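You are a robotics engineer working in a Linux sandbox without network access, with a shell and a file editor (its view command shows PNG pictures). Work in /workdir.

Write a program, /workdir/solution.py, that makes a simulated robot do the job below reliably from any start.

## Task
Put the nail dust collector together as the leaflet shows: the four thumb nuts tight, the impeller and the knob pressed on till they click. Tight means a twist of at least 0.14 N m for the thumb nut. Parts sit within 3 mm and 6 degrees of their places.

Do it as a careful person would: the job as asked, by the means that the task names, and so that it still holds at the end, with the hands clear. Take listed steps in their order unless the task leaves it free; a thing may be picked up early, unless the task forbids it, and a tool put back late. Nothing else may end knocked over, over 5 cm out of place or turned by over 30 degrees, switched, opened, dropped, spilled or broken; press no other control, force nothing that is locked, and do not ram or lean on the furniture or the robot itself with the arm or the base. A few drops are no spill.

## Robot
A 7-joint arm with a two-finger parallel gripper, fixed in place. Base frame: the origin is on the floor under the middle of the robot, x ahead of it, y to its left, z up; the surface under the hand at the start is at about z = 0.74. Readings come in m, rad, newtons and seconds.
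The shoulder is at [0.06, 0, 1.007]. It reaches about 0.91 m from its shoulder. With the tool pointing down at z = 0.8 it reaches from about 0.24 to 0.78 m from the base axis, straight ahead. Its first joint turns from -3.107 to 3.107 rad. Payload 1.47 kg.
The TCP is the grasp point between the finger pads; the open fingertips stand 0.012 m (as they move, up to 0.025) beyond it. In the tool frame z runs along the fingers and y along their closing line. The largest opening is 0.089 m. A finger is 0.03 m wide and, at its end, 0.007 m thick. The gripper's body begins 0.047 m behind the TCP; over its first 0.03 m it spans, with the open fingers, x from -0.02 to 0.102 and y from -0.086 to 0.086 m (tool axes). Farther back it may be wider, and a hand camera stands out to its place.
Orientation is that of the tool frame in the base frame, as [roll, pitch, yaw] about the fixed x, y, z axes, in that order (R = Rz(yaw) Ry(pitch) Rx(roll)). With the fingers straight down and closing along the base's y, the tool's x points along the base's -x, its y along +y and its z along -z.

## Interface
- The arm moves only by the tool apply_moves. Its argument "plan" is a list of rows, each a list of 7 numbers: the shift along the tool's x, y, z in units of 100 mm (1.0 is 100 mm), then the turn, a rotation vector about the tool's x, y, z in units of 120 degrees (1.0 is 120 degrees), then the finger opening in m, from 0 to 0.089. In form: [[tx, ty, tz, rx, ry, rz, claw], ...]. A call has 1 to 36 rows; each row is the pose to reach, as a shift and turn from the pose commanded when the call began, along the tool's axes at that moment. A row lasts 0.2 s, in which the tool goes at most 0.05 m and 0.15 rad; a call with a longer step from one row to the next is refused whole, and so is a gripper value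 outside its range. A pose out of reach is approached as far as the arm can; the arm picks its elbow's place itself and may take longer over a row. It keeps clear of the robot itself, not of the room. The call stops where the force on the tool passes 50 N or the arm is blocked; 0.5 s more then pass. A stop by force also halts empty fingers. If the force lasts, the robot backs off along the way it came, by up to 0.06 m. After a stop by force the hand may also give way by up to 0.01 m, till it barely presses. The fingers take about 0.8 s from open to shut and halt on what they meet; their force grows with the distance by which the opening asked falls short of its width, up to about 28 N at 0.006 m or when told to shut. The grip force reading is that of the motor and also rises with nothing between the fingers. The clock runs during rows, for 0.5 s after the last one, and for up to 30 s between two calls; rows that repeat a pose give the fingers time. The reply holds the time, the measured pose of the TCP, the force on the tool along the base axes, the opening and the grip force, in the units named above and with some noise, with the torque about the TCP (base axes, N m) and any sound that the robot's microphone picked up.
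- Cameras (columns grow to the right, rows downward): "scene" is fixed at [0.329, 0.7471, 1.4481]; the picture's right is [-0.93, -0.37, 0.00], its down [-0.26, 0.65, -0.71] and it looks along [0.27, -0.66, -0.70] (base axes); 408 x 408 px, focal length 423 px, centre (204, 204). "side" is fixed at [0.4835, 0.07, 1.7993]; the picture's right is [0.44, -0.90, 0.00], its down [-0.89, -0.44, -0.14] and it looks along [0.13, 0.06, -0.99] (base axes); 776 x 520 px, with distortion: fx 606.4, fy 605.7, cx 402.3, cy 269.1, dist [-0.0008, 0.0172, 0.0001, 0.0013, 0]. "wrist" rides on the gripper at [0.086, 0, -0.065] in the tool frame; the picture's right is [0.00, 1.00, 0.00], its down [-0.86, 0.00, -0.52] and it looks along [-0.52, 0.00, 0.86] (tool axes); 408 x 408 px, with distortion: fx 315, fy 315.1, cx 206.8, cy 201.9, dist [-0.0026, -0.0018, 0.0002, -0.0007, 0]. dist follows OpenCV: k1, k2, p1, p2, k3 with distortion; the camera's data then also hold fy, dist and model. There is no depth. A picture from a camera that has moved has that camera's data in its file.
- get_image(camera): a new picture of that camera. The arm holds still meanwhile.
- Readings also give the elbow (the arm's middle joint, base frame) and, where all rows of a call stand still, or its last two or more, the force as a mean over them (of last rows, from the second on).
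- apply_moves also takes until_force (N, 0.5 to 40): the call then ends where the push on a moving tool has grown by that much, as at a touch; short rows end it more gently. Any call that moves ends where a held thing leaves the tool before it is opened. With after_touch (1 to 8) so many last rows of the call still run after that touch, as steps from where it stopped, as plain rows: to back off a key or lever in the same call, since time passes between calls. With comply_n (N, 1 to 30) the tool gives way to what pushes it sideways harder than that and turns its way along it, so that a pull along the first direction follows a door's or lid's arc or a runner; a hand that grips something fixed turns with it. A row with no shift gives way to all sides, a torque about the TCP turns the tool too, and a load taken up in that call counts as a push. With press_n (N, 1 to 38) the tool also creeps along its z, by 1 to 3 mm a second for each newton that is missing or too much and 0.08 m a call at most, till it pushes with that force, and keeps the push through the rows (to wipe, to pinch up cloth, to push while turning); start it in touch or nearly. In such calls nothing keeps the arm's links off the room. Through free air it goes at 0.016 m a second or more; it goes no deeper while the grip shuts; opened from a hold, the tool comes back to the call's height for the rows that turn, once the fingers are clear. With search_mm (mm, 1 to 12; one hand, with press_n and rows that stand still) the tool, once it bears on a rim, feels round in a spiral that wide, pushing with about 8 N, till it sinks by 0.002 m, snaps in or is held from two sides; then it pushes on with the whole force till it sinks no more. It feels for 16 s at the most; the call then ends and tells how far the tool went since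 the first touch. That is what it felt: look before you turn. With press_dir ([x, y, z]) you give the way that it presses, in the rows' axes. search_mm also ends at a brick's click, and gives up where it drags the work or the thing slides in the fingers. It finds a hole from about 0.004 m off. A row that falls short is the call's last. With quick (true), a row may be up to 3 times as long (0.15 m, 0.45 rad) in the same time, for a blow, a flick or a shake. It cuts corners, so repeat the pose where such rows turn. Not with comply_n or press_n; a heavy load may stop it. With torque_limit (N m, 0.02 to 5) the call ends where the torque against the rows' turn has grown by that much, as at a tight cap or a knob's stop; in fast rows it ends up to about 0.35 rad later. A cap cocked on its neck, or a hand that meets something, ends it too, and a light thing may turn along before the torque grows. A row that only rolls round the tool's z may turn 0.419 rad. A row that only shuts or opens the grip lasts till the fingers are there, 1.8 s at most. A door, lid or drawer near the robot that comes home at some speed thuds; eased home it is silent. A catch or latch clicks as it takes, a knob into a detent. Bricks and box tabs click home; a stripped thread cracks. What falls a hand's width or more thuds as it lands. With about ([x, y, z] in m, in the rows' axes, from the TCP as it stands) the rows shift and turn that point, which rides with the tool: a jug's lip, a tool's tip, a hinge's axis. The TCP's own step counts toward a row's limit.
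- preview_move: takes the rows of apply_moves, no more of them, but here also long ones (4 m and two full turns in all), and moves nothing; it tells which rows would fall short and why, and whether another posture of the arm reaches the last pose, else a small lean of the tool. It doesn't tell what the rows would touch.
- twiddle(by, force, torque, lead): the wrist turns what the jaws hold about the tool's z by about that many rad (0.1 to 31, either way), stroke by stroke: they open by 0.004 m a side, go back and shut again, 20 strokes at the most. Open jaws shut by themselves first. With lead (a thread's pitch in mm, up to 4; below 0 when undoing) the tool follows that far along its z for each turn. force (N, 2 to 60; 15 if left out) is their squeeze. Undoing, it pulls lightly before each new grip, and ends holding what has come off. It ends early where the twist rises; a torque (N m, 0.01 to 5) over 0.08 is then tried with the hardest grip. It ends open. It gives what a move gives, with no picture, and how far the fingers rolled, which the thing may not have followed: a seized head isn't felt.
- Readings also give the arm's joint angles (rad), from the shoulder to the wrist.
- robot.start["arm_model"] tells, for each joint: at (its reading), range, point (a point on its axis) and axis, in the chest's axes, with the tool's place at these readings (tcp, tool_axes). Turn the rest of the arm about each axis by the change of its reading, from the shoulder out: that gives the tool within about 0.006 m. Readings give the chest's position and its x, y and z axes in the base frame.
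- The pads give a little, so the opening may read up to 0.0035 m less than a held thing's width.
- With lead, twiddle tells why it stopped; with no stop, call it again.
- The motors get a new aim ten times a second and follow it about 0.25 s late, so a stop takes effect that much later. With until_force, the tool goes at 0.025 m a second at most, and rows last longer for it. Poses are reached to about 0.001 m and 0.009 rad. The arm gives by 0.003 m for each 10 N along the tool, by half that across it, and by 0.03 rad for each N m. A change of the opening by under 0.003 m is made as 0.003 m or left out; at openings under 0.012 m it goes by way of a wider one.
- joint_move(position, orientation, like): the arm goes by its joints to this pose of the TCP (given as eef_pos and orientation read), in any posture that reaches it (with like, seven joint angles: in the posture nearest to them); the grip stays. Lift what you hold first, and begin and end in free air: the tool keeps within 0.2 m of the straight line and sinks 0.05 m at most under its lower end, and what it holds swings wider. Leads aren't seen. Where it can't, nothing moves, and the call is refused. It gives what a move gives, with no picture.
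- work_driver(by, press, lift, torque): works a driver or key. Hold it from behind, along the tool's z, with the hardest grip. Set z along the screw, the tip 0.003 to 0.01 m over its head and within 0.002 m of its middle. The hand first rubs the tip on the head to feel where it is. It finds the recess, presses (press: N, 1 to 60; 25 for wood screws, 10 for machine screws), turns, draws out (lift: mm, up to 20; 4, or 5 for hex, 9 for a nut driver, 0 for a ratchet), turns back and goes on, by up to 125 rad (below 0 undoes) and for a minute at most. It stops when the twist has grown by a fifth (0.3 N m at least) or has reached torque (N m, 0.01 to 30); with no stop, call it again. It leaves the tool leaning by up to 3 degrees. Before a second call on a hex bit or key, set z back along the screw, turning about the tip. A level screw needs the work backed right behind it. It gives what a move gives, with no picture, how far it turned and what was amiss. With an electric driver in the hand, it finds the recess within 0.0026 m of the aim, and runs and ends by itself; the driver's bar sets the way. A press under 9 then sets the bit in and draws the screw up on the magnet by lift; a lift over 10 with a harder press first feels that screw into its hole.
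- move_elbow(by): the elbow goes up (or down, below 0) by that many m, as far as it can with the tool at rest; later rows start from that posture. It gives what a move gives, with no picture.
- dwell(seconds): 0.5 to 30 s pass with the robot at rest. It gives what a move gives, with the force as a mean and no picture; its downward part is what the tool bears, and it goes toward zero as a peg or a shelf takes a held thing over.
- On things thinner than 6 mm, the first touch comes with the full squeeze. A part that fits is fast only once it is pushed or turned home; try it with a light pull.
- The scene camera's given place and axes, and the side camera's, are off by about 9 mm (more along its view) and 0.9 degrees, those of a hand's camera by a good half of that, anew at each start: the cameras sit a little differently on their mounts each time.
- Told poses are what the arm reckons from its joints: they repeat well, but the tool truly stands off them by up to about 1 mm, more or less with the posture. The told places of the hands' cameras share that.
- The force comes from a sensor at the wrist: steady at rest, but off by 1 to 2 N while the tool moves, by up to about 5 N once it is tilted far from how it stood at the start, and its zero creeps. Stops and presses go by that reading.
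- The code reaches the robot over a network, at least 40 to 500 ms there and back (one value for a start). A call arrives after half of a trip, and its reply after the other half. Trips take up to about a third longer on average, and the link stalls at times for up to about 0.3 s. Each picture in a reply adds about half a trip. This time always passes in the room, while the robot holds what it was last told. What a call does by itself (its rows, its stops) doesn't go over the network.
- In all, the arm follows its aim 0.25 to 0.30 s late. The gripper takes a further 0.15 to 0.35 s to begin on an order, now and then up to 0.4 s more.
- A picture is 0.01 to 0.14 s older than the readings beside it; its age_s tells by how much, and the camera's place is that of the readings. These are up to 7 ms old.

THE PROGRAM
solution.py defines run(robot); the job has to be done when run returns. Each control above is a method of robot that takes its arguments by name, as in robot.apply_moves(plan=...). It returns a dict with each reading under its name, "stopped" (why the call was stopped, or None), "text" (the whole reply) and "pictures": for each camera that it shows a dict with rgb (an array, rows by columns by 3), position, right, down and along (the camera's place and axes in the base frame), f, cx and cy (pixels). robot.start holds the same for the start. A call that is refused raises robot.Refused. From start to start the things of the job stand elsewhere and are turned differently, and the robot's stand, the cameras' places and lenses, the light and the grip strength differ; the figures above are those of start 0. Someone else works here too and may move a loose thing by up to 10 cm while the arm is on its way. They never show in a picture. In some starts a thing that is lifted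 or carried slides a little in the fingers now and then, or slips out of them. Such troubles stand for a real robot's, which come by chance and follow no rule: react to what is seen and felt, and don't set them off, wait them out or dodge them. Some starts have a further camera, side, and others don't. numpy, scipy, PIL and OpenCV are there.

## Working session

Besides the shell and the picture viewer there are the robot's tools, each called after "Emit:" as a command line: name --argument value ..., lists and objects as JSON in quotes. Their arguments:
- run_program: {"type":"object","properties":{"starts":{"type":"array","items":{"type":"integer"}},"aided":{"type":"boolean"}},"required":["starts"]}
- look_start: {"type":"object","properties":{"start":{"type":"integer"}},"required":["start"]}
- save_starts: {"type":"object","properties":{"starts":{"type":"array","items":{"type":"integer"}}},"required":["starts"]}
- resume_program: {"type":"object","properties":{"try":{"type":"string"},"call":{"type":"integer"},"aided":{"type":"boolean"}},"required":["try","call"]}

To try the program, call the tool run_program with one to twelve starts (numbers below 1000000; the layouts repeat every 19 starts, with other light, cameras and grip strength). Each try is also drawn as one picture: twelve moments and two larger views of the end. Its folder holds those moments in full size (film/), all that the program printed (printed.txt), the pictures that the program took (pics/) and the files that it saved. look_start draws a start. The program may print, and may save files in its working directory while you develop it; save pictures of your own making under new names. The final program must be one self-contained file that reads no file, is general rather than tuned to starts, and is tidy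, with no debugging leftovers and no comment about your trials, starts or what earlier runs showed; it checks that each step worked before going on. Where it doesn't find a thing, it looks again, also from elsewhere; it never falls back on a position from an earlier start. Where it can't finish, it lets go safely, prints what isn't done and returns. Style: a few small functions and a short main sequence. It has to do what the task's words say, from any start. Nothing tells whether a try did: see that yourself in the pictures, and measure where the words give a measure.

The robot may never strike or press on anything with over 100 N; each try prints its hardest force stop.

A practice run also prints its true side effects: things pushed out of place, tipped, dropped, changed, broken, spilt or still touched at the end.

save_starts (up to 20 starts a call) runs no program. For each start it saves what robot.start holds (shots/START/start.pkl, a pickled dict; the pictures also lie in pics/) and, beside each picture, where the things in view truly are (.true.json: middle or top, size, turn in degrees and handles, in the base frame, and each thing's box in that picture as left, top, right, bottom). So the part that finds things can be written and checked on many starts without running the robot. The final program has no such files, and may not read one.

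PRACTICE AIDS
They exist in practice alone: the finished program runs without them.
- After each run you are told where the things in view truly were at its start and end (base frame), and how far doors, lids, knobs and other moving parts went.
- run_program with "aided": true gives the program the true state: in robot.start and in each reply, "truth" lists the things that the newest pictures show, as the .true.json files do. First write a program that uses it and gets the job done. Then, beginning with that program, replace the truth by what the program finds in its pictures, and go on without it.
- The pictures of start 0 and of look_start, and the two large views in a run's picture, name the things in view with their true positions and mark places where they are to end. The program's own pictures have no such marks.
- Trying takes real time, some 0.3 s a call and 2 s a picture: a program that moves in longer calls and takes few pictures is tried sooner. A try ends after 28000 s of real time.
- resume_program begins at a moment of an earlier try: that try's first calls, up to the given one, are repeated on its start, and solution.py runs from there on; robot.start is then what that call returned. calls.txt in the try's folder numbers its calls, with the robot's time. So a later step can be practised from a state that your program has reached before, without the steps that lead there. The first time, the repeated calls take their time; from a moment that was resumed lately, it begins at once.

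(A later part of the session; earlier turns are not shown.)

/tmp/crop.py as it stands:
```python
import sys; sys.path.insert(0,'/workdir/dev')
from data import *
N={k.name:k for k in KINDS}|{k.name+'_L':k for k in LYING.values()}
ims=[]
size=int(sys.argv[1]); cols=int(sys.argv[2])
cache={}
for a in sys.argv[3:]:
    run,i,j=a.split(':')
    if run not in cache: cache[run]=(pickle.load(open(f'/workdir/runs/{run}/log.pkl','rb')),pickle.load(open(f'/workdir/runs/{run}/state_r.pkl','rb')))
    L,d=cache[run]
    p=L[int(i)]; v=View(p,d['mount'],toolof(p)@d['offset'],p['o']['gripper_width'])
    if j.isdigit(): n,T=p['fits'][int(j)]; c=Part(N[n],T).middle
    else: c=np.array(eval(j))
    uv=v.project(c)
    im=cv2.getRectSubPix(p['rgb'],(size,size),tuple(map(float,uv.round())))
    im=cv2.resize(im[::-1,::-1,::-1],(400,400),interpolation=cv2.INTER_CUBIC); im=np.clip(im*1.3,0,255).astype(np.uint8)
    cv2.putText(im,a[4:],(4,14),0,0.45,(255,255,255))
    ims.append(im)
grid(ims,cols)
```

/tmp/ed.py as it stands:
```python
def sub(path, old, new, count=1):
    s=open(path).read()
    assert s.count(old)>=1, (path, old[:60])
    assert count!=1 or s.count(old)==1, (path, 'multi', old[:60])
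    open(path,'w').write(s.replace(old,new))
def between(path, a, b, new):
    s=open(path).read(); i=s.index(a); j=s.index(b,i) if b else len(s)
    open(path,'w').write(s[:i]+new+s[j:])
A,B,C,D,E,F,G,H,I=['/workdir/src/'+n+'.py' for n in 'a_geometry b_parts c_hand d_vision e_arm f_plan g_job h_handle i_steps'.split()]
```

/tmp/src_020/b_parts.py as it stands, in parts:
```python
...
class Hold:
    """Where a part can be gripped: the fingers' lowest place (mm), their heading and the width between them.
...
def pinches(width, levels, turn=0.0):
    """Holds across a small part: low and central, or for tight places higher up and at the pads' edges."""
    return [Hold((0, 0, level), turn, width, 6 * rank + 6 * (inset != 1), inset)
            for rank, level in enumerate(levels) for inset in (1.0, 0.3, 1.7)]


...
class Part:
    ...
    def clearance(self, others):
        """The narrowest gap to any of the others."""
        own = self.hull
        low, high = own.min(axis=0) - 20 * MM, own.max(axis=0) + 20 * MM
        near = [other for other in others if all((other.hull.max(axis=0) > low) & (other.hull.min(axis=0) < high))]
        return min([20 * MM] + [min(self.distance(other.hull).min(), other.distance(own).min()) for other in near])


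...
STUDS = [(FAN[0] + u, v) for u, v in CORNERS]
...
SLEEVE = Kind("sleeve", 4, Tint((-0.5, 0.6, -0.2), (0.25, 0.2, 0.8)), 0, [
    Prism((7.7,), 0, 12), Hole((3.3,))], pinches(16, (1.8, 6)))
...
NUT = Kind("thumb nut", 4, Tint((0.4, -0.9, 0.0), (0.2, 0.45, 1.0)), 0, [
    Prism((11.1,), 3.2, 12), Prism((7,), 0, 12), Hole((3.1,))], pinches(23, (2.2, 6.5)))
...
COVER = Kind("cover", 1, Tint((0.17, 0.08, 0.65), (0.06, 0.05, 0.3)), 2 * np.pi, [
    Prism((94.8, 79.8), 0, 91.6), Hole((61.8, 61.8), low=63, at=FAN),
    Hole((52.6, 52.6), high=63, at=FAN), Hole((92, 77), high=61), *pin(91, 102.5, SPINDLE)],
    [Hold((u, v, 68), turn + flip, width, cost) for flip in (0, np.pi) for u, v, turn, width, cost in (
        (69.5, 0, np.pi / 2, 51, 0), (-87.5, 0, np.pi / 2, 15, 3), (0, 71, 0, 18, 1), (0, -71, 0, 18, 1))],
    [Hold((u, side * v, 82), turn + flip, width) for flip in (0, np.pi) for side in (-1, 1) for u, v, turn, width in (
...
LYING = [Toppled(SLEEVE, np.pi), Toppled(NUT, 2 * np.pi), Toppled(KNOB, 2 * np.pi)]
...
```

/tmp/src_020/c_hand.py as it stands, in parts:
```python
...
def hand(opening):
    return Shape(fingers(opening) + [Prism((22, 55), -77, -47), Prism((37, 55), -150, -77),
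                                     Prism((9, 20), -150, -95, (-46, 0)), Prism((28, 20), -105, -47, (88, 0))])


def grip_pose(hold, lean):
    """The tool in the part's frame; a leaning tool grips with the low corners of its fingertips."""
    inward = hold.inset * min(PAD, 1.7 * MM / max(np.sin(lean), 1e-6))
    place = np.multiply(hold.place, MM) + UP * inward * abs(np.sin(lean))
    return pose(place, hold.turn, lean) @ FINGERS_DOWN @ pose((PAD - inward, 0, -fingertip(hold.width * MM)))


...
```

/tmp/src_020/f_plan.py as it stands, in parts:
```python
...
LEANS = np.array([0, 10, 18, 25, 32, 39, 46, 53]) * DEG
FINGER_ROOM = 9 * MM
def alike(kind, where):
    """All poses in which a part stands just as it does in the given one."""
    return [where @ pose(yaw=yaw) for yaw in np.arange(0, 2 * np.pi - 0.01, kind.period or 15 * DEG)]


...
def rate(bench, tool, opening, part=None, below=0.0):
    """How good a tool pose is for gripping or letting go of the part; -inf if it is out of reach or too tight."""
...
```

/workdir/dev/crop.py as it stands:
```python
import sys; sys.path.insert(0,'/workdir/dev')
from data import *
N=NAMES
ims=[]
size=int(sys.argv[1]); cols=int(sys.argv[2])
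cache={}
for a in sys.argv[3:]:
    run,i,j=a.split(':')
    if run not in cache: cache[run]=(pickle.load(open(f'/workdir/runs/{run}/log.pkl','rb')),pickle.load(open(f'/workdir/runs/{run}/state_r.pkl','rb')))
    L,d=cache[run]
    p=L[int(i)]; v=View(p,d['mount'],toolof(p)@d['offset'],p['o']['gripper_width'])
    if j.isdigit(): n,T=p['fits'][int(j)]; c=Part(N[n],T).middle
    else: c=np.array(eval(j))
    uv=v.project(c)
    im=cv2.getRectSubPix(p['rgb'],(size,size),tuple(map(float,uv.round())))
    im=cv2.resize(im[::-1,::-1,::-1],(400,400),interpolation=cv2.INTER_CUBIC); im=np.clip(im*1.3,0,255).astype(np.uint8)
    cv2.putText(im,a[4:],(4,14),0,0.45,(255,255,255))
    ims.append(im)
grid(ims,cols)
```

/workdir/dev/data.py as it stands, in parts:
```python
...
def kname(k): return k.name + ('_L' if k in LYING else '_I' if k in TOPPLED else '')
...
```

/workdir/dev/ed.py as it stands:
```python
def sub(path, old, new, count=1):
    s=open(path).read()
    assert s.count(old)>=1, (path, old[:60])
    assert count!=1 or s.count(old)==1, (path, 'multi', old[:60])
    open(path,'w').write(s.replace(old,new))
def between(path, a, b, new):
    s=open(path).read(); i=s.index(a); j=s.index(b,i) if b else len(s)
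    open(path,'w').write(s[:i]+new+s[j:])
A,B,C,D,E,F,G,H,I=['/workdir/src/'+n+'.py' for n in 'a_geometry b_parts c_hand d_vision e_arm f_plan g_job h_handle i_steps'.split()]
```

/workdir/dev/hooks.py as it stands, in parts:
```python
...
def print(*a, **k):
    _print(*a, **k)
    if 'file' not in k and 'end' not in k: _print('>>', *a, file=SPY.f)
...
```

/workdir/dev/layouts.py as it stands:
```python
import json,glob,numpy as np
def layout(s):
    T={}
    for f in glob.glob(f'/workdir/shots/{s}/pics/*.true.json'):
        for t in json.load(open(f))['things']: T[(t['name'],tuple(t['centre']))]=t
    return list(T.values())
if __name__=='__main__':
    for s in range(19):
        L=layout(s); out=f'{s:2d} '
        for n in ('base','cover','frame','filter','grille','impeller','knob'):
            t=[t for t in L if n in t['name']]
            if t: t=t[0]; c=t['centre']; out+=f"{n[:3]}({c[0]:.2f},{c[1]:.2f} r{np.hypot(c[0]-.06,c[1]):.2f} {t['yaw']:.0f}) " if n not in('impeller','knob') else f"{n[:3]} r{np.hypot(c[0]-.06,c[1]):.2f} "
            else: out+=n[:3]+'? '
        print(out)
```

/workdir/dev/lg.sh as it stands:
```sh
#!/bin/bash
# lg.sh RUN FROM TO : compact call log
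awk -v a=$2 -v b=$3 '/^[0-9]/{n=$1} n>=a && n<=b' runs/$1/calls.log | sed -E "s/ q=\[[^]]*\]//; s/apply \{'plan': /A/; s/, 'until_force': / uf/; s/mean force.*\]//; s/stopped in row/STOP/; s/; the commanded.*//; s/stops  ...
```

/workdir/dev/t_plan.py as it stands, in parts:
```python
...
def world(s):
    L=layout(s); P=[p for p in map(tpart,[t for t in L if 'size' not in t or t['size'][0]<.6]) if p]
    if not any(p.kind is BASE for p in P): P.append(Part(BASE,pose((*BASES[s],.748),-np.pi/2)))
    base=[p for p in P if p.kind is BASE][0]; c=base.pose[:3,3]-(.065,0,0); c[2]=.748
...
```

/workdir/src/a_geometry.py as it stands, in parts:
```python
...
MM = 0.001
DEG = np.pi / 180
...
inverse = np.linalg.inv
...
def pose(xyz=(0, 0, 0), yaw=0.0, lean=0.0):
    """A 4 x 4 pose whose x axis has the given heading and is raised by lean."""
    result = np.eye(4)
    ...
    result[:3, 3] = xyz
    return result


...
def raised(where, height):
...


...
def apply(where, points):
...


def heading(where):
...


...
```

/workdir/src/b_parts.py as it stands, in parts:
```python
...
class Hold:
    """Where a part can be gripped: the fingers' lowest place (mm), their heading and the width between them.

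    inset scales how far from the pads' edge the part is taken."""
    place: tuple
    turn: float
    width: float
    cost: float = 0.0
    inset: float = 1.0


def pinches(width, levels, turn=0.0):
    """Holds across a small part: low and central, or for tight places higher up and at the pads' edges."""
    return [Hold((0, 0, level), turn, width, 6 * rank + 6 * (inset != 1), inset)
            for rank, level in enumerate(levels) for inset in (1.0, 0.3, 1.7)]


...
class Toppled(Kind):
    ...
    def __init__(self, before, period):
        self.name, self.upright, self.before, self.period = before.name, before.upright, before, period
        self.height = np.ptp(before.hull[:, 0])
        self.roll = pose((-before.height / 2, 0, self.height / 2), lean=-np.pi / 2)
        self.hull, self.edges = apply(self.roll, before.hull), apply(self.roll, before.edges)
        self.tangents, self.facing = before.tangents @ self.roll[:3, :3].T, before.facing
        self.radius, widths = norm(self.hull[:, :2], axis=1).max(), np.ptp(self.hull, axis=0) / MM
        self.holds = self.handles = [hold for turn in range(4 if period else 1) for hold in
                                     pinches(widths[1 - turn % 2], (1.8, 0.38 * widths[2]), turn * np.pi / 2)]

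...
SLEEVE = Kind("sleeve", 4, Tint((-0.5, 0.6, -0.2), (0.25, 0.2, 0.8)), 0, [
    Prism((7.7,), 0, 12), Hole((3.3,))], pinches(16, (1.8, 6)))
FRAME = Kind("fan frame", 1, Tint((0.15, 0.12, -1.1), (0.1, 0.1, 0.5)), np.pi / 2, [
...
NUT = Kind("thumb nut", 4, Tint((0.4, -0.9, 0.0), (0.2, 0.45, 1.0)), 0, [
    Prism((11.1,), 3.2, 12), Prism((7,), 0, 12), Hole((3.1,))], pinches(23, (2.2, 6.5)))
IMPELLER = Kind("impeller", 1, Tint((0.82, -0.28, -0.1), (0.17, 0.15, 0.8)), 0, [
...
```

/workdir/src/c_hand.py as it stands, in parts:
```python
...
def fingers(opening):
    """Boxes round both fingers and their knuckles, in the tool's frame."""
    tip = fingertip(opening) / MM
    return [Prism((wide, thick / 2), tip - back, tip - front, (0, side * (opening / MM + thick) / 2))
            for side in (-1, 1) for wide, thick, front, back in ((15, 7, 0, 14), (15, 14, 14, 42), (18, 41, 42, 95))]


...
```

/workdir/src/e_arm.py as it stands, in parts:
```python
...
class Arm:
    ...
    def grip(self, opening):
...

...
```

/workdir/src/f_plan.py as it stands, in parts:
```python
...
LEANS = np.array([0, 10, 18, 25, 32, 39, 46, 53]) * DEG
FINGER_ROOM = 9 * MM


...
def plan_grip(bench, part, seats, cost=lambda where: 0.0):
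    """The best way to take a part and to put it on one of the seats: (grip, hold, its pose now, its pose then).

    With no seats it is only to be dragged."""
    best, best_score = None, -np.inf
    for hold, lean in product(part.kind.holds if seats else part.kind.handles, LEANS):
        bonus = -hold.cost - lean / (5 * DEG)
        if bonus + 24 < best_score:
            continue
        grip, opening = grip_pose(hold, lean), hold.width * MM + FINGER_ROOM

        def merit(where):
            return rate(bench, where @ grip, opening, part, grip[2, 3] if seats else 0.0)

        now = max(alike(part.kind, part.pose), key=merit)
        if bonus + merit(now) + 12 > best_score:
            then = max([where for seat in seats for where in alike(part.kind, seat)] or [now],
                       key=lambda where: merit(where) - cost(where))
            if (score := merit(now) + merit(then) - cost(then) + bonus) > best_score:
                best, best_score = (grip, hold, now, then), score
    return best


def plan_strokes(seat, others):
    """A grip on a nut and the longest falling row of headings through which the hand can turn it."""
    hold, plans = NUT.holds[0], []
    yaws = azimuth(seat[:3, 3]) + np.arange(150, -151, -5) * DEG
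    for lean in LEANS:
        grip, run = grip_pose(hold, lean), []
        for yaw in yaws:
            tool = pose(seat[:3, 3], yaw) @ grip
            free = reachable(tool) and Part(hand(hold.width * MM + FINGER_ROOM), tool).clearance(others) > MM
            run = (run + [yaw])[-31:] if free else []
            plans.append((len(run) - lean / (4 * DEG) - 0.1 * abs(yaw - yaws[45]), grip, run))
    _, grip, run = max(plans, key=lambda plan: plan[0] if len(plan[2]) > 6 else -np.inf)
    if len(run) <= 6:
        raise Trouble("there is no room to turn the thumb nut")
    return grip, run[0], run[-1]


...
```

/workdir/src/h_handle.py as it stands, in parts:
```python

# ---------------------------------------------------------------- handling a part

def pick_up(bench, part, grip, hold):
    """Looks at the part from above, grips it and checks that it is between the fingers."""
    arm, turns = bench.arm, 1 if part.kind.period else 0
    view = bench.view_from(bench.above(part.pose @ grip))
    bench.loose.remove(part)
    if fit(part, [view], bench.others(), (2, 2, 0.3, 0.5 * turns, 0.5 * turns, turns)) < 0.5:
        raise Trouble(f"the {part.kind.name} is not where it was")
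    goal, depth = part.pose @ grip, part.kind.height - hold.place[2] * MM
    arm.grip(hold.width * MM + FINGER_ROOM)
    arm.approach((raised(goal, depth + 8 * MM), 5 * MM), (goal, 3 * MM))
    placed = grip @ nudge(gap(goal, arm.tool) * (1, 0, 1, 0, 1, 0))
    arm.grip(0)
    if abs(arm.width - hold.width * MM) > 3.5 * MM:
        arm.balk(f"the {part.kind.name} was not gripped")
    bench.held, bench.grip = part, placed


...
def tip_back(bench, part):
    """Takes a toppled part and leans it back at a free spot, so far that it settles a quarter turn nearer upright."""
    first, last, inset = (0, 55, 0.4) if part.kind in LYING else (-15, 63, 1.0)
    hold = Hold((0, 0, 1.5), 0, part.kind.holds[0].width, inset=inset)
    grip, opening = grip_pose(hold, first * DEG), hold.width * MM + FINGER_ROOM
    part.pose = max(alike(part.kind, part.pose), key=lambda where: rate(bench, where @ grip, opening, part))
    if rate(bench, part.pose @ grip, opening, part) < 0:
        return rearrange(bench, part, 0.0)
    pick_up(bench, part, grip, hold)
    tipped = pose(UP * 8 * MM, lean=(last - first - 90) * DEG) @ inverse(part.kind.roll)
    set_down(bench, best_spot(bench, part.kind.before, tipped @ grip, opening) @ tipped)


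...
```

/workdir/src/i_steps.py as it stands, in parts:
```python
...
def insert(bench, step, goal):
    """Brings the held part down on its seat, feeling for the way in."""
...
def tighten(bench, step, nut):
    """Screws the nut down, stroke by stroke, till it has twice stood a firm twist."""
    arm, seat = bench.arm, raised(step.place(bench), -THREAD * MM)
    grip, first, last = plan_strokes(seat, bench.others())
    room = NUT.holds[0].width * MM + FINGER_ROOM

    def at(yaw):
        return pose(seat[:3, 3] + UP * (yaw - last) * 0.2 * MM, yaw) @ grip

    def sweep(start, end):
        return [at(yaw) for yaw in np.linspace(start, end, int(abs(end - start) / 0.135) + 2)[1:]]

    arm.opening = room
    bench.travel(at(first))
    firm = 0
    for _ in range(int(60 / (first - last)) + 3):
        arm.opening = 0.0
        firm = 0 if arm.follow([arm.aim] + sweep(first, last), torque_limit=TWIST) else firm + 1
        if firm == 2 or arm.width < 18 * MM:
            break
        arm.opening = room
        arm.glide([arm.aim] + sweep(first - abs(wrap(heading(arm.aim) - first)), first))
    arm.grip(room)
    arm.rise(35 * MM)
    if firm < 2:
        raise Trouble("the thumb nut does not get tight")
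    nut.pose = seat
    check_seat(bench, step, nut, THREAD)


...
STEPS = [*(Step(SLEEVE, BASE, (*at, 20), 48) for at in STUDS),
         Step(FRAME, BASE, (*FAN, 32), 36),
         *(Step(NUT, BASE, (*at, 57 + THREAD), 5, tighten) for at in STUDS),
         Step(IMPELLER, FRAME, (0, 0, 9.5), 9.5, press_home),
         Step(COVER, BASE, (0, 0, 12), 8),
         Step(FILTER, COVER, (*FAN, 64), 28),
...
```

```bash
cd /workdir && for s in 1 4; do echo "--- $s"; grep -h "Setback\|^== t\|inspect#\|^fetched" runs/021_start$s/calls.log | sed -E 's/   inspect//; s/thumb nut/nut/g; s/, /,/g; s/ at \[[^]]*\]//; s/ real=.*//' | cut -c1-130 | head -42; done
```

```text
--- 1
fetched knob
== t0 call 23 t=92.7
#12 knob -> knob [0.4998,0.4561,0.7553] y0 t0 truth[0.501,0.455,0.756] y-2.0 t0 10s
fetched knob
== t1 call 42 t=164.3
fetched sleeve
== t2 call 53 t=205.9
#19 sleeve -> sleeve [0.5041,0.4219,0.7528] y0 t0 truth[0.505,0.421,0.754] y167.0 t0 6s
fetched sleeve
== t3 call 71 t=269.0
fetched nut
== t4 call 82 t=312.8
#26 nut -> nut [0.5002,0.4512,0.7537] y0 t0 truth[0.501,0.45,0.754] y-120.0 t0 12s
fetched nut
== t5 call 101 t=389.1
#32 knob -> knob [0.6307,0.4628,0.7552] y0 t0 truth[0.632,0.462,0.756] y97.0 t0 13s
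fetched knob
== t6 call 122 t=469.6
#38 knob -> knob_I [0.5765,0.4108,0.756] y0 t0 truth[0.578,0.41,0.756] y-121.0 t180 9s
#41 knob -> knob [0.4839,0.3834,0.7618] y-0 t33 truth[0.485,0.382,0.762] y-89.0 t145 12s
fetched knob
== t7 call 156 t=602.8
#47 sleeve -> sleeve_L [0.5027,0.3931,0.7555] y106 t0 truth[0.504,0.392,0.756] y-168.0 t90 10s
#50 sleeve -> sleeve [0.6115,0.1816,0.7533] y0 t0 truth[0.613,0.18,0.754] y105.0 t180 7s
fetched sleeve
== t8 call 192 t=743.7
#56 sleeve -> None 9s
#61 sleeve -> None 9s
#66 sleeve -> None 9s
fetched sleeve
== t9 call 232 t=896.4
#72 nut -> None 14s
#74 nut -> None 11s
#76 nut -> None 14s
--- 4
>> Setback: the knob could not be taken in a fitting grip.
>> Setback: the knob could not be taken in a fitting grip.
```

```bash
cd /workdir && for s in 8 11 15; do echo "--- $s"; grep -h "Setback\|inspect#\|^fetched" runs/021_start$s/calls.log | sed -E 's/   inspect//; s/thumb nut/nut/g; s/, /,/g; s/ at \[[^]]*\]//; s/ real=.*//; s/>> Setback: //; s/ [0-9]+s$//' | cut -c1-110 | head -48; done
```

```text
--- 8
fetched sleeve
#12 sleeve -> sleeve [0.5097,0.3461,0.7555] y0 t0 truth[0.51,0.348,0.754] y16.0 t0
fetched sleeve
fetched nut
the arm was stopped: stopped in row 11: the held thing left the tool; the commanded pose is now the measured o
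#22 nut -> nut [0.4309,0.2862,0.7547] y0 t0 truth[0.432,0.287,0.754] y-56.0 t0
the nut was not gripped.
#31 nut -> nut [0.4967,0.2552,0.7553] y0 t0 truth[0.497,0.256,0.754] y-71.0 t0
fetched nut
#37 nut -> nut [0.5229,0.377,0.7529] y0 t0 truth[0.524,0.379,0.754] y22.0 t180
fetched nut
fetched knob
#44 knob -> knob_I [0.5684,0.3133,0.7588] y0 t0 truth[0.569,0.314,0.756] y-15.0 t180
something is in the hand's way.
#53 knob -> knob_I [0.5684,0.3131,0.7585] y0 t0 truth[0.569,0.314,0.756] y-15.0 t180
something is in the hand's way.
#62 knob -> knob_I [0.5683,0.313,0.7583] y0 t0 truth[0.569,0.314,0.756] y-15.0 t180
#65 knob -> knob_I [0.4159,0.4294,0.7583] y0 t0 truth[0.416,0.431,0.756] y-130.0 t180
#68 knob -> knob_L [0.5388,0.3313,0.7616] y-59 t0 truth[0.539,0.332,0.76] y-60.0 t88
something is in the hand's way.
#74 sleeve -> sleeve_L [0.4854,0.3143,0.7582] y111 t0 truth[0.486,0.315,0.756] y-170.0 t90
#77 sleeve -> sleeve [0.6125,-0.1213,0.7566] y0 t0 truth[0.613,-0.121,0.754] y75.0 t0
fetched sleeve
--- 11
fetched sleeve
#12 sleeve -> sleeve [0.5563,0.3966,0.7555] y0 t0 truth[0.557,0.398,0.754] y26.0 t0
fetched sleeve
fetched nut
#19 nut -> nut [0.5514,0.402,0.7533] y0 t0 truth[0.553,0.403,0.754] y-156.0 t0
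fetched nut
fetched knob
#26 knob -> knob [0.556,0.4039,0.7573] y0 t0 truth[0.556,0.404,0.756] y129.0 t0
something is in the hand's way.
#35 knob -> knob [0.5504,0.4064,0.7529] y150 t28 truth[0.556,0.404,0.756] y129.0 t0
the knob is out of reach.
#43 knob -> knob [0.5543,0.4047,0.7537] y0 t0 truth[0.556,0.404,0.756] y129.0 t0
something is in the hand's way.
#49 sleeve -> sleeve [0.5824,0.4056,0.7549] y0 t0 truth[0.583,0.406,0.754] y-101.0 t0
something is in the hand's way.
#58 sleeve -> sleeve [0.5825,0.4059,0.7551] y0 t0 truth[0.583,0.406,0.754] y-101.0 t0
something is in the hand's way.
#67 sleeve -> sleeve [0.5823,0.4058,0.7545] y0 t0 truth[0.583,0.406,0.754] y-101.0 t0
something is in the hand's way.
#73 sleeve -> sleeve [0.5822,0.4057,0.755] y0 t0 truth[0.583,0.406,0.754] y-101.0 t0
something is in the hand's way.
#82 sleeve -> sleeve [0.5822,0.4057,0.7547] y0 t0 truth[0.583,0.406,0.754] y-101.0 t0
something is in the hand's way.
#91 sleeve -> sleeve [0.5773,0.4084,0.7435] y0 t0 truth[0.583,0.406,0.754] y-101.0 t0
fetched sleeve
#97 nut -> nut [0.5855,0.3852,0.7537] y0 t0 truth[0.587,0.386,0.754] y46.0 t0
something is in the hand's way.
--- 15
fetched nut
#12 nut -> nut [0.7091,0.2961,0.7524] y0 t0 truth[0.71,0.296,0.754] y-44.0 t0
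fetched nut
fetched knob
#19 knob -> knob_L [0.6671,0.2648,0.7588] y-69 t0 truth[0.669,0.264,0.76] y-159.0 t88
#22 knob -> knob_L [0.5862,-0.1701,0.7578] y3 t0 truth[0.589,-0.17,0.76] y-91.0 t88
#25 knob -> knob_L [0.5883,-0.1703,0.7576] y3 t0 truth[0.591,-0.17,0.76] y-90.0 t88
#28 knob -> knob_L [0.5877,-0.1701,0.7568] y2 t0 truth[0.59,-0.17,0.76] y-91.0 t88
#31 knob -> knob_L [0.5881,0.0556,0.76] y-1 t0 truth[0.59,0.055,0.76] y-91.0 t88
#34 knob -> knob [0.5114,0.3794,0.7548] y0 t0 truth[0.513,0.379,0.756] y30.0 t0
fetched knob
fetched sleeve
#41 sleeve -> sleeve_L [0.6597,0.2863,0.754] y101 t0 truth[0.661,0.287,0.756] y12.0 t90
#44 sleeve -> sleeve [0.6127,-0.1677,0.7533] y0 t0 truth[0.614,-0.168,0.754] y-60.0 t0
fetched sleeve
#50 nut -> nut_L [0.6534,0.3089,0.7579] y104 t0 truth[0.655,0.309,0.759] y14.0 t90
something is in the hand's way.
#59 nut -> nut_L [0.6542,0.3086,0.7592] y104 t0 truth[0.655,0.309,0.759] y14.0 t90
something is in the hand's way.
#68 nut -> nut_L [0.6533,0.3089,0.7564] y103 t0 truth[0.655,0.309,0.759] y13.0 t90
```

```bash
cd /workdir && dev/lg.sh 021_start1 137 156 150 | grep -v PIC; rm -f v/a.png; python dev/crop.py 110 4 021_start1:40:0.485,0.382,0.762 021_start1:41:0.485,0.382,0.762 021_start1:42:0.485,0.382,0.762 021_start1:56:0.554,0.452,0.766
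```

```text
137 A1 t=521.1 p=[0.5781,0.4129,0.8918] o=[3.14,-0.311,1.571] F=[-0.1,-0.1,0.5] w=0.0328 
138 A27 uf5 t=527.5 p=[0.5785,0.4143,0.7781] o=[3.14,-0.311,1.571] F=[-0.3,0.2,0.4] w=0.0328 
139 A1 t=529.2 p=[0.5784,0.4142,0.7782] o=[-3.138,-0.319,1.571] F=[-0.2,-0.2,0.4] w=0.0248 
140 A15 t=533.1 p=[0.4846,0.3858,0.8918] o=[3.142,-0.312,2.093] F=[-0.1,-0.3,0.0] w=0.0248 
141 A18 uf5 t=537.6 p=[0.4845,0.3859,0.8025] o=[3.142,-0.312,2.093] F=[-0.1,-0.2,0.2] w=0.0248 
142 A25 uf4 t=540.7 p=[0.4851,0.3864,0.7917] o=[3.142,-0.311,2.093] F=[-0.5,-0.3,1.4] w=0.0248 STOP 11
143 A1 t=542.2 p=[0.4851,0.3864,0.7916] o=[3.142,-0.311,2.093] F=[0.0,-0.3,0.6] w=0.0337 
144 A8 t=544.9 p=[0.4848,0.3863,0.8268] o=[3.14,-0.311,2.093] F=[-0.2,-0.3,0.0] w=0.0337 
145 A33 t=552.5 p=[0.5119,0.3513,0.8911] o=[-3.14,-0.215,-0.208] F=[-0.2,-0.1,0.3] w=0.0887 
147 A23 t=558.6 p=[0.4597,0.4129,0.8924] o=[-3.14,-0.209,1.674] F=[-0.4,-0.3,0.1] w=0.0887 
   inspect#41 knob at [0.485,0.383,0.747] -> knob [0.4839,0.3834,0.7618] y-0 t33 truth[0.485,0.382,0.762] y-89.0 t145 12s
149 A27 t=578.1 p=[0.4717,0.3839,0.89] o=[3.096,0.571,3.138] F=[-0.3,0.1,0.3] w=0.0887 
   fit#42 knob 0.63 d=[2.1,-1.2,0.0] r=[0.0,0.0,0.0] at=[0.486,0.3822,0.7618] truth[0.485,0.382,0.762] y-89.0 t145
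151 A1 t=580.8 p=[0.4716,0.3841,0.8898] o=[3.096,0.571,3.138] F=[-0.3,0.0,0.2] w=0.0337 
152 A27 uf5 t=587.2 p=[0.4738,0.3828,0.7775] o=[3.096,0.571,3.14] F=[-0.3,-0.2,0.1] w=0.0337 
153 A1 t=588.9 p=[0.4739,0.3824,0.7777] o=[3.096,0.571,3.138] F=[-0.2,-0.6,0.7] w=0.024 
fetched knob
154 A36 t=597.1 p=[0.5611,0.4591,0.8923] o=[-3.136,-0.615,1.962] F=[-0.5,-0.2,0.1] w=0.024 
155 A15 uf5 t=601.0 p=[0.5613,0.4594,0.818] o=[-3.136,-0.615,1.962] F=[-0.1,-0.2,0.2] w=0.024 
156 A1 t=602.8 p=[0.5613,0.4593,0.8179] o=[-3.136,-0.615,1.962] F=[-0.1,0.0,0.4] w=0.0496 
== t7 call 156 t=602.8 real=1018
```

View /workdir/v/a.png

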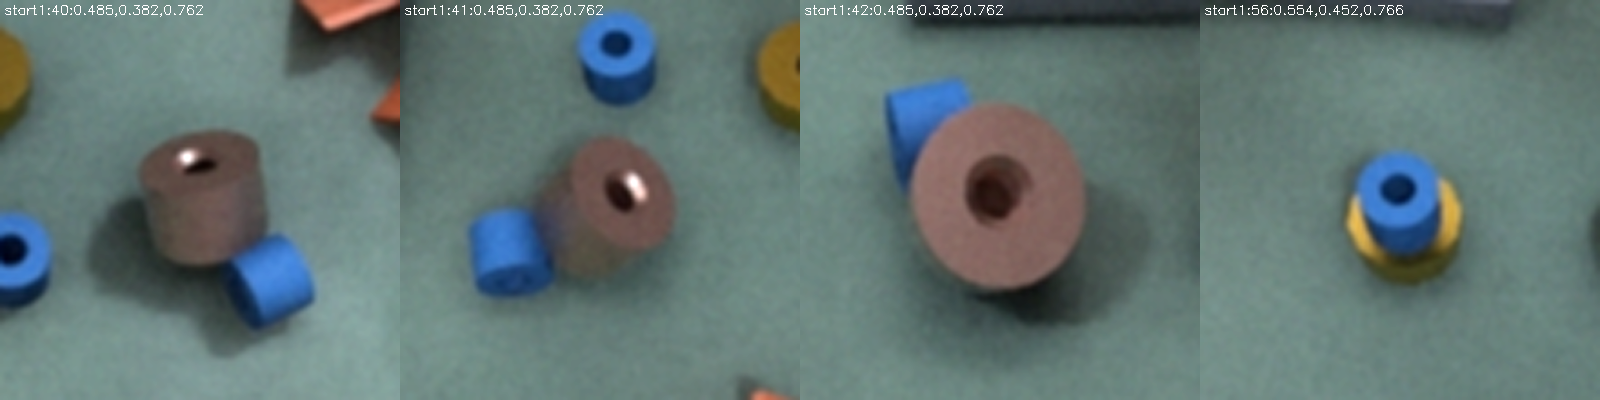

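```bash
cd /workdir && dev/lg.sh 021_start15 68 100 140 | grep -v PIC | head -34; rm -f v/a.png; python dev/crop.py 90 5 021_start8:36:0.524,0.379,0.754 021_start8:37:0.524,0.379,0.754 021_start8:38:0.524,0.379,0.754 021_start15:21:0.589,-0.17,0.76 021_start15:22:0.589,-0.17,0.76 021_start11:34:0.556,0.404,0.756 021_start11:35:0.556,0.404,0.756 021_start11:90:0.583,0.406,0.754 021_start11:91:0.583,0.406,0.754 021_start15:51:0.655,0.309,0.759; python - <<'E'
import cv2
im=cv2.imread('/workdir/v/a.png'); cv2.imwrite('/workdir/v/a.png',cv2.resize(im,None,fx=.65,fy=.65,interpolation=cv2.INTER_AREA))
E
```

```text
68 A1 t=262.6 p=[0.6642,0.2735,0.7743] o=[-3.14,0.0,-1.206] F=[0.2,0.4,0.1] w=0.0238 
69 A36 t=270.8 p=[0.5791,-0.169,0.8917] o=[3.141,-0.002,-0.004] F=[0.2,0.6,-0.3] w=0.0238 
70 A19 uf5 t=275.5 p=[0.5785,-0.1703,0.8] o=[-3.141,-0.002,0.005] F=[0.2,0.3,-0.2] w=0.0238 
71 A25 uf4 t=280.5 p=[0.5784,-0.1701,0.7743] o=[-3.141,-0.002,0.005] F=[-0.1,0.5,-0.6] w=0.0238 STOP 20
72 A1 t=282.0 p=[0.5785,-0.1701,0.7743] o=[-3.141,-0.002,0.005] F=[-0.1,0.6,-0.5] w=0.0323 
73 A8 t=284.5 p=[0.5783,-0.1696,0.8095] o=[-3.141,-0.002,0.005] F=[-0.3,0.6,-0.3] w=0.0323 
74 A24 t=290.2 p=[0.5763,-0.2073,0.8919] o=[3.14,-0.208,-1.257] F=[-0.6,1.0,-0.4] w=0.0888 
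76 A24 t=296.6 p=[0.5996,-0.1318,0.8911] o=[3.14,-0.203,0.63] F=[-0.4,0.7,-0.3] w=0.0888 
   inspect#22 knob at [0.588,-0.17,0.748] -> knob_L [0.5862,-0.1701,0.7578] y3 t0 truth[0.589,-0.17,0.76] y-91.0 t88 9s
78 A11 t=310.2 p=[0.5872,-0.1695,0.8922] o=[3.14,0.001,0.048] F=[0.0,0.4,-0.3] w=0.0888 
   fit#23 knob 0.83 d=[-0.5,0.4,0.0] r=[0.0,-0.2,-0.7] at=[0.5857,-0.1697,0.7578] truth[0.589,-0.17,0.76] y-91.0 t88
80 A1 t=312.7 p=[0.5869,-0.1698,0.8918] o=[3.14,0.001,0.048] F=[-0.2,0.6,-0.3] w=0.0333 
81 A28 uf5 t=319.2 p=[0.5866,-0.1693,0.7728] o=[3.14,0.002,0.038] F=[-0.3,0.3,0.1] w=0.0333 
82 A1 t=320.8 p=[0.5866,-0.169,0.7731] o=[-3.141,0.002,0.032] F=[-0.1,1.2,0.8] w=0.0238 
83 A10 t=323.7 p=[0.5881,-0.1702,0.8913] o=[-3.14,0.003,0.0] F=[0.2,0.3,-0.7] w=0.0238 
84 A19 uf5 t=328.5 p=[0.5886,-0.1686,0.7996] o=[-3.14,0.003,0.0] F=[0.2,0.9,-0.7] w=0.0238 
85 A25 uf4 t=333.6 p=[0.5889,-0.1695,0.7732] o=[-3.14,0.003,0.0] F=[-0.6,0.7,0.2] w=0.0238 STOP 21
86 A1 t=335.2 p=[0.589,-0.1695,0.7733] o=[-3.14,0.003,0.0] F=[-0.2,0.6,-0.1] w=0.0323 
87 A8 t=337.7 p=[0.5885,-0.1695,0.808] o=[-3.14,0.003,0.0] F=[-0.1,0.5,0.0] w=0.0323 
88 A24 t=343.4 p=[0.5759,-0.208,0.892] o=[3.14,-0.208,-1.257] F=[-0.2,0.8,-0.2] w=0.0888 
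90 A24 t=349.8 p=[0.5994,-0.1313,0.892] o=[3.142,-0.206,0.63] F=[-0.1,0.6,0.0] w=0.0888 
   inspect#25 knob at [0.588,-0.17,0.748] -> knob_L [0.5883,-0.1703,0.7576] y3 t0 truth[0.591,-0.17,0.76] y-90.0 t88 8s
92 A11 t=362.4 p=[0.5888,-0.1695,0.8918] o=[3.14,-0.003,0.051] F=[-0.2,0.8,-0.4] w=0.0888 
   fit#26 knob 0.83 d=[-0.3,0.8,0.0] r=[0.0,-0.3,-0.6] at=[0.588,-0.1695,0.7576] truth[0.591,-0.17,0.76] y-90.0 t88
94 A1 t=365.0 p=[0.5888,-0.1693,0.8918] o=[3.14,-0.005,0.047] F=[-0.2,0.7,-0.4] w=0.0327 
95 A29 uf5 t=371.7 p=[0.5894,-0.1694,0.7727] o=[-3.142,-0.004,0.038] F=[0.5,0.3,0.4] w=0.0327 
96 A1 t=373.2 p=[0.5895,-0.1698,0.7732] o=[3.14,-0.005,0.038] F=[1.8,-0.2,1.9] w=0.0241 
97 A10 t=376.2 p=[0.5888,-0.1695,0.8912] o=[3.142,0.005,-0.004] F=[0.1,0.5,-0.2] w=0.0241 
98 A19 uf5 t=380.9 p=[0.5886,-0.1696,0.7994] o=[3.142,0.005,-0.002] F=[0.4,0.7,-0.1] w=0.0241 
99 A25 uf4 t=386.0 p=[0.5892,-0.1699,0.7731] o=[3.142,0.005,-0.002] F=[0.1,1.0,0.2] w=0.0241 STOP 21
100 A1 t=387.6 p=[0.5892,-0.1699,0.7731] o=[3.142,0.005,-0.002] F=[0.2,0.8,-0.2] w=0.0323 
```

View /workdir/v/a.png

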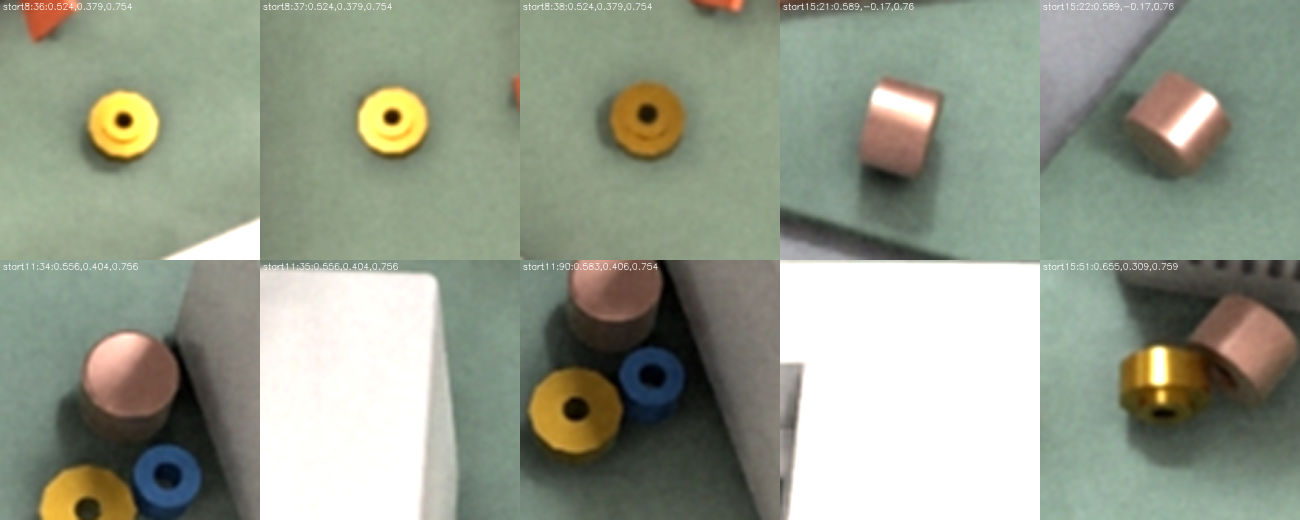

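```bash
cd /workdir && python - <<'E'
exec(open('/workdir/dev/ed.py').read())
sub(C,"((15, 7, 0, 14), (15, 14, 14, 42), (18, 41, 42, 95))","((15, 7, 0, 7.2), (15, 13.5, 7.2, 44), (18, 41, 44, 95))")
sub(B,'''    inset scales how far from the pads' edge the part is taken."""
    place: tuple
    turn: float
    width: float
    cost: float = 0.0
    inset: float = 1.0
''','''    inset scales how far from the pads' edge the part is taken; play is how much wider the fingers open."""
    place: tuple
    turn: float
    width: float
    cost: float = 0.0
    inset: float = 1.0
    play: float = 9.0

    @property
    def opening(self):
        return (self.width + self.play) * MM
''')
sub(B,'''    """Holds across a small part: low and central, or for tight places higher up and at the pads' edges."""
    return [Hold((0, 0, level), turn, width, 6 * rank + 6 * (inset != 1), inset)
            for rank, level in enumerate(levels) for inset in (1.0, 0.3, 1.7)]
''','''    """Holds across a small part: low and central, or for tight places narrow, higher up and at the pads' edges."""
    return [Hold((0, 0, levels[0]), turn, width)] + [
        Hold((0, 0, level), turn, width, 5 + 3 * rank + 4 * abs(inset - 1), inset, 4.5)
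        for rank, level in enumerate(levels) for inset in (1.0, 0.5, 1.5, 0.15, 1.85)]
''')
sub(B,"(1.8, 0.38 * widths[2])","(1.8, 0.42 * widths[2])")
sub(B,"pinches(16, (1.8, 6))","pinches(16, (1.8, 7))")
sub(B,"pinches(23, (2.2, 6.5))","pinches(23, (2.2, 7))")
sub(F,"grip, opening = grip_pose(hold, lean), hold.width * MM + FINGER_ROOM\n","grip = grip_pose(hold, lean)\n")
sub(F,"rate(bench, where @ grip, opening, part,","rate(bench, where @ grip, hold.opening, part,")
sub(F,"hand(hold.width * MM + FINGER_ROOM)","hand(hold.opening)")
sub(F,"FINGER_ROOM = 9 * MM\n","")
sub(H,"arm.grip(hold.width * MM + FINGER_ROOM)","arm.grip(hold.opening)")
sub(H,"    grip, opening = grip_pose(hold, first * DEG), hold.width * MM + FINGER_ROOM\n","    grip, opening = grip_pose(hold, first * DEG), hold.opening\n")
sub(H,"# ---------------------------------------------------------------- handling a part\n","# ---------------------------------------------------------------- handling a part\n\nFINGER_ROOM = 9 * MM\n\n")
sub(I,"NUT.holds[0].width * MM + FINGER_ROOM","NUT.holds[0].opening")
E
cat > dev/t_mc.py <<'E'
import sys,time; sys.path.insert(0,'/workdir/dev')
from data import *
from t_plan import world
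def feasible(b,part):
    for hold,lean in product(part.kind.holds,LEANS):
        g=grip_pose(hold,lean)
        if any(rate(b,w@g,hold.opening,part,g[2,3])>-99 for w in alike(part.kind,part.pose)): return hold,lean
s,what,n=int(sys.argv[1]),sys.argv[2],int(sys.argv[3]); rng=np.random.default_rng(1); b=world(s); base=b.built[0]; loose=b.loose; res=[]; t=time.time()
while len(res)<n:
    k=rng.integers(4); steps=STEPS[:k] if what=='s' else STEPS[:5+k]
    b.built=[base]+[Part(st.kind,raised(base.pose@pose(np.multiply(st.seat,MM)),-6*MM*(st.kind is NUT))) for st in steps]
    kind=([SLEEVE,LYING[0]] if what=='s' else [NUT,LYING[1]])[int(rng.random()<(.6 if what=='s' else .3))]
    xy=np.array(STUDS[k])+rng.normal(size=2)*30
    part=Part(kind,base.pose@pose((*xy*MM,.0205),rng.uniform(0,6.28)))
    on=lambda p:all(abs(apply(inverse(base.pose),p.middle)[:2])<(.088,.073))
    free=lambda p:Part(kind,raised(p.pose,MM)).clearance(b.built)>0
    if not(on(part) and free(part)): continue
    if kind in LYING and rng.random()<.6:
        while on(q:=Part(kind,part.pose@pose((0,MM,0)))) and free(q): part=q
        if not on(q): continue
    b.loose=[p for p in loose if p.kind is COVER]+[part]
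    r=feasible(b,part); loc=inverse(base.pose)@part.pose; res.append(bool(r))
    if not r: print(k,kname(kind),(loc[:2,3]*1000).round(),round(heading(loc)/DEG),end='; ')
print('\n',s,what,np.mean(res),round(time.time()-t))
E
timeout 280 python dev/t_mc.py 2 s 100 > /tmp/p1.txt 2>&1 & timeout 280 python dev/t_mc.py 5 s 100; wait; cat /tmp/p1.txt
```

```text
3 sleeve_L [40. 33.] -53; 1 sleeve_L [ 41. -15.] -77; 2 sleeve_L [-44.  37.] 137; 2 sleeve_L [39. 29.] -75; 3 sleeve_L [-55.  24.] -21; 0 sleeve_L [-85.  60.] 33; 1 sleeve_L [ 37. -19.] 44; 3 sleeve_L [-72.  28.] -9; 2 sleeve_L [45. 42.] -169; 3 sleeve_L [ 42. -25.] -90; 3 sleeve_L [41. 26.] -71; 3 sleeve_L [40. 12.] -48; 2 sleeve_L [42. 20.] -94; 2 sleeve_L [41. 23.] -59; 2 sleeve_L [-44.  43.] 109; 
 5 s 0.85 35
0 sleeve_L [ 11. -47.] -99; 3 sleeve_L [40. 33.] -53; 1 sleeve_L [ 41. -15.] -77; 0 sleeve_L [16. 31.] -61; 2 sleeve_L [-44.  37.] 137; 2 sleeve_L [39. 29.] -75; 3 sleeve_L [-55.  24.] -21; 2 sleeve_L [ 4. 34.] 67; 0 sleeve_L [-85.  60.] 33; 1 sleeve_L [ 34. -42.] 109; 1 sleeve_L [ 37. -19.] 44; 2 sleeve [41. 19.] -67; 3 sleeve_L [-72.  28.] -9; 1 sleeve_L [-50. -34.] 99; 2 sleeve_L [45. 42.] -169; 3 sleeve_L [ 42. -25.] -90; 1 sleeve_L [ 13. -49.] -18; 2 sleeve_L [42.  0.] -87; 0 sleeve [-76.  72.] -133; 3 sleeve_L [41. 26.] -71; 3 sleeve_L [40. 12.] -48; 2 sleeve_L [42. 20.] -94; 3 sleeve [-76. -54.] 3; 2 sleeve_L [41. 23.] -59; 0 sleeve_L [-87.  39.] -106; 2 sleeve_L [10. 72.] 164; 0 sleeve_L [41.  2.] -87; 2 sleeve_L [-44.  43.] 109; 
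 2 s 0.72 29
```

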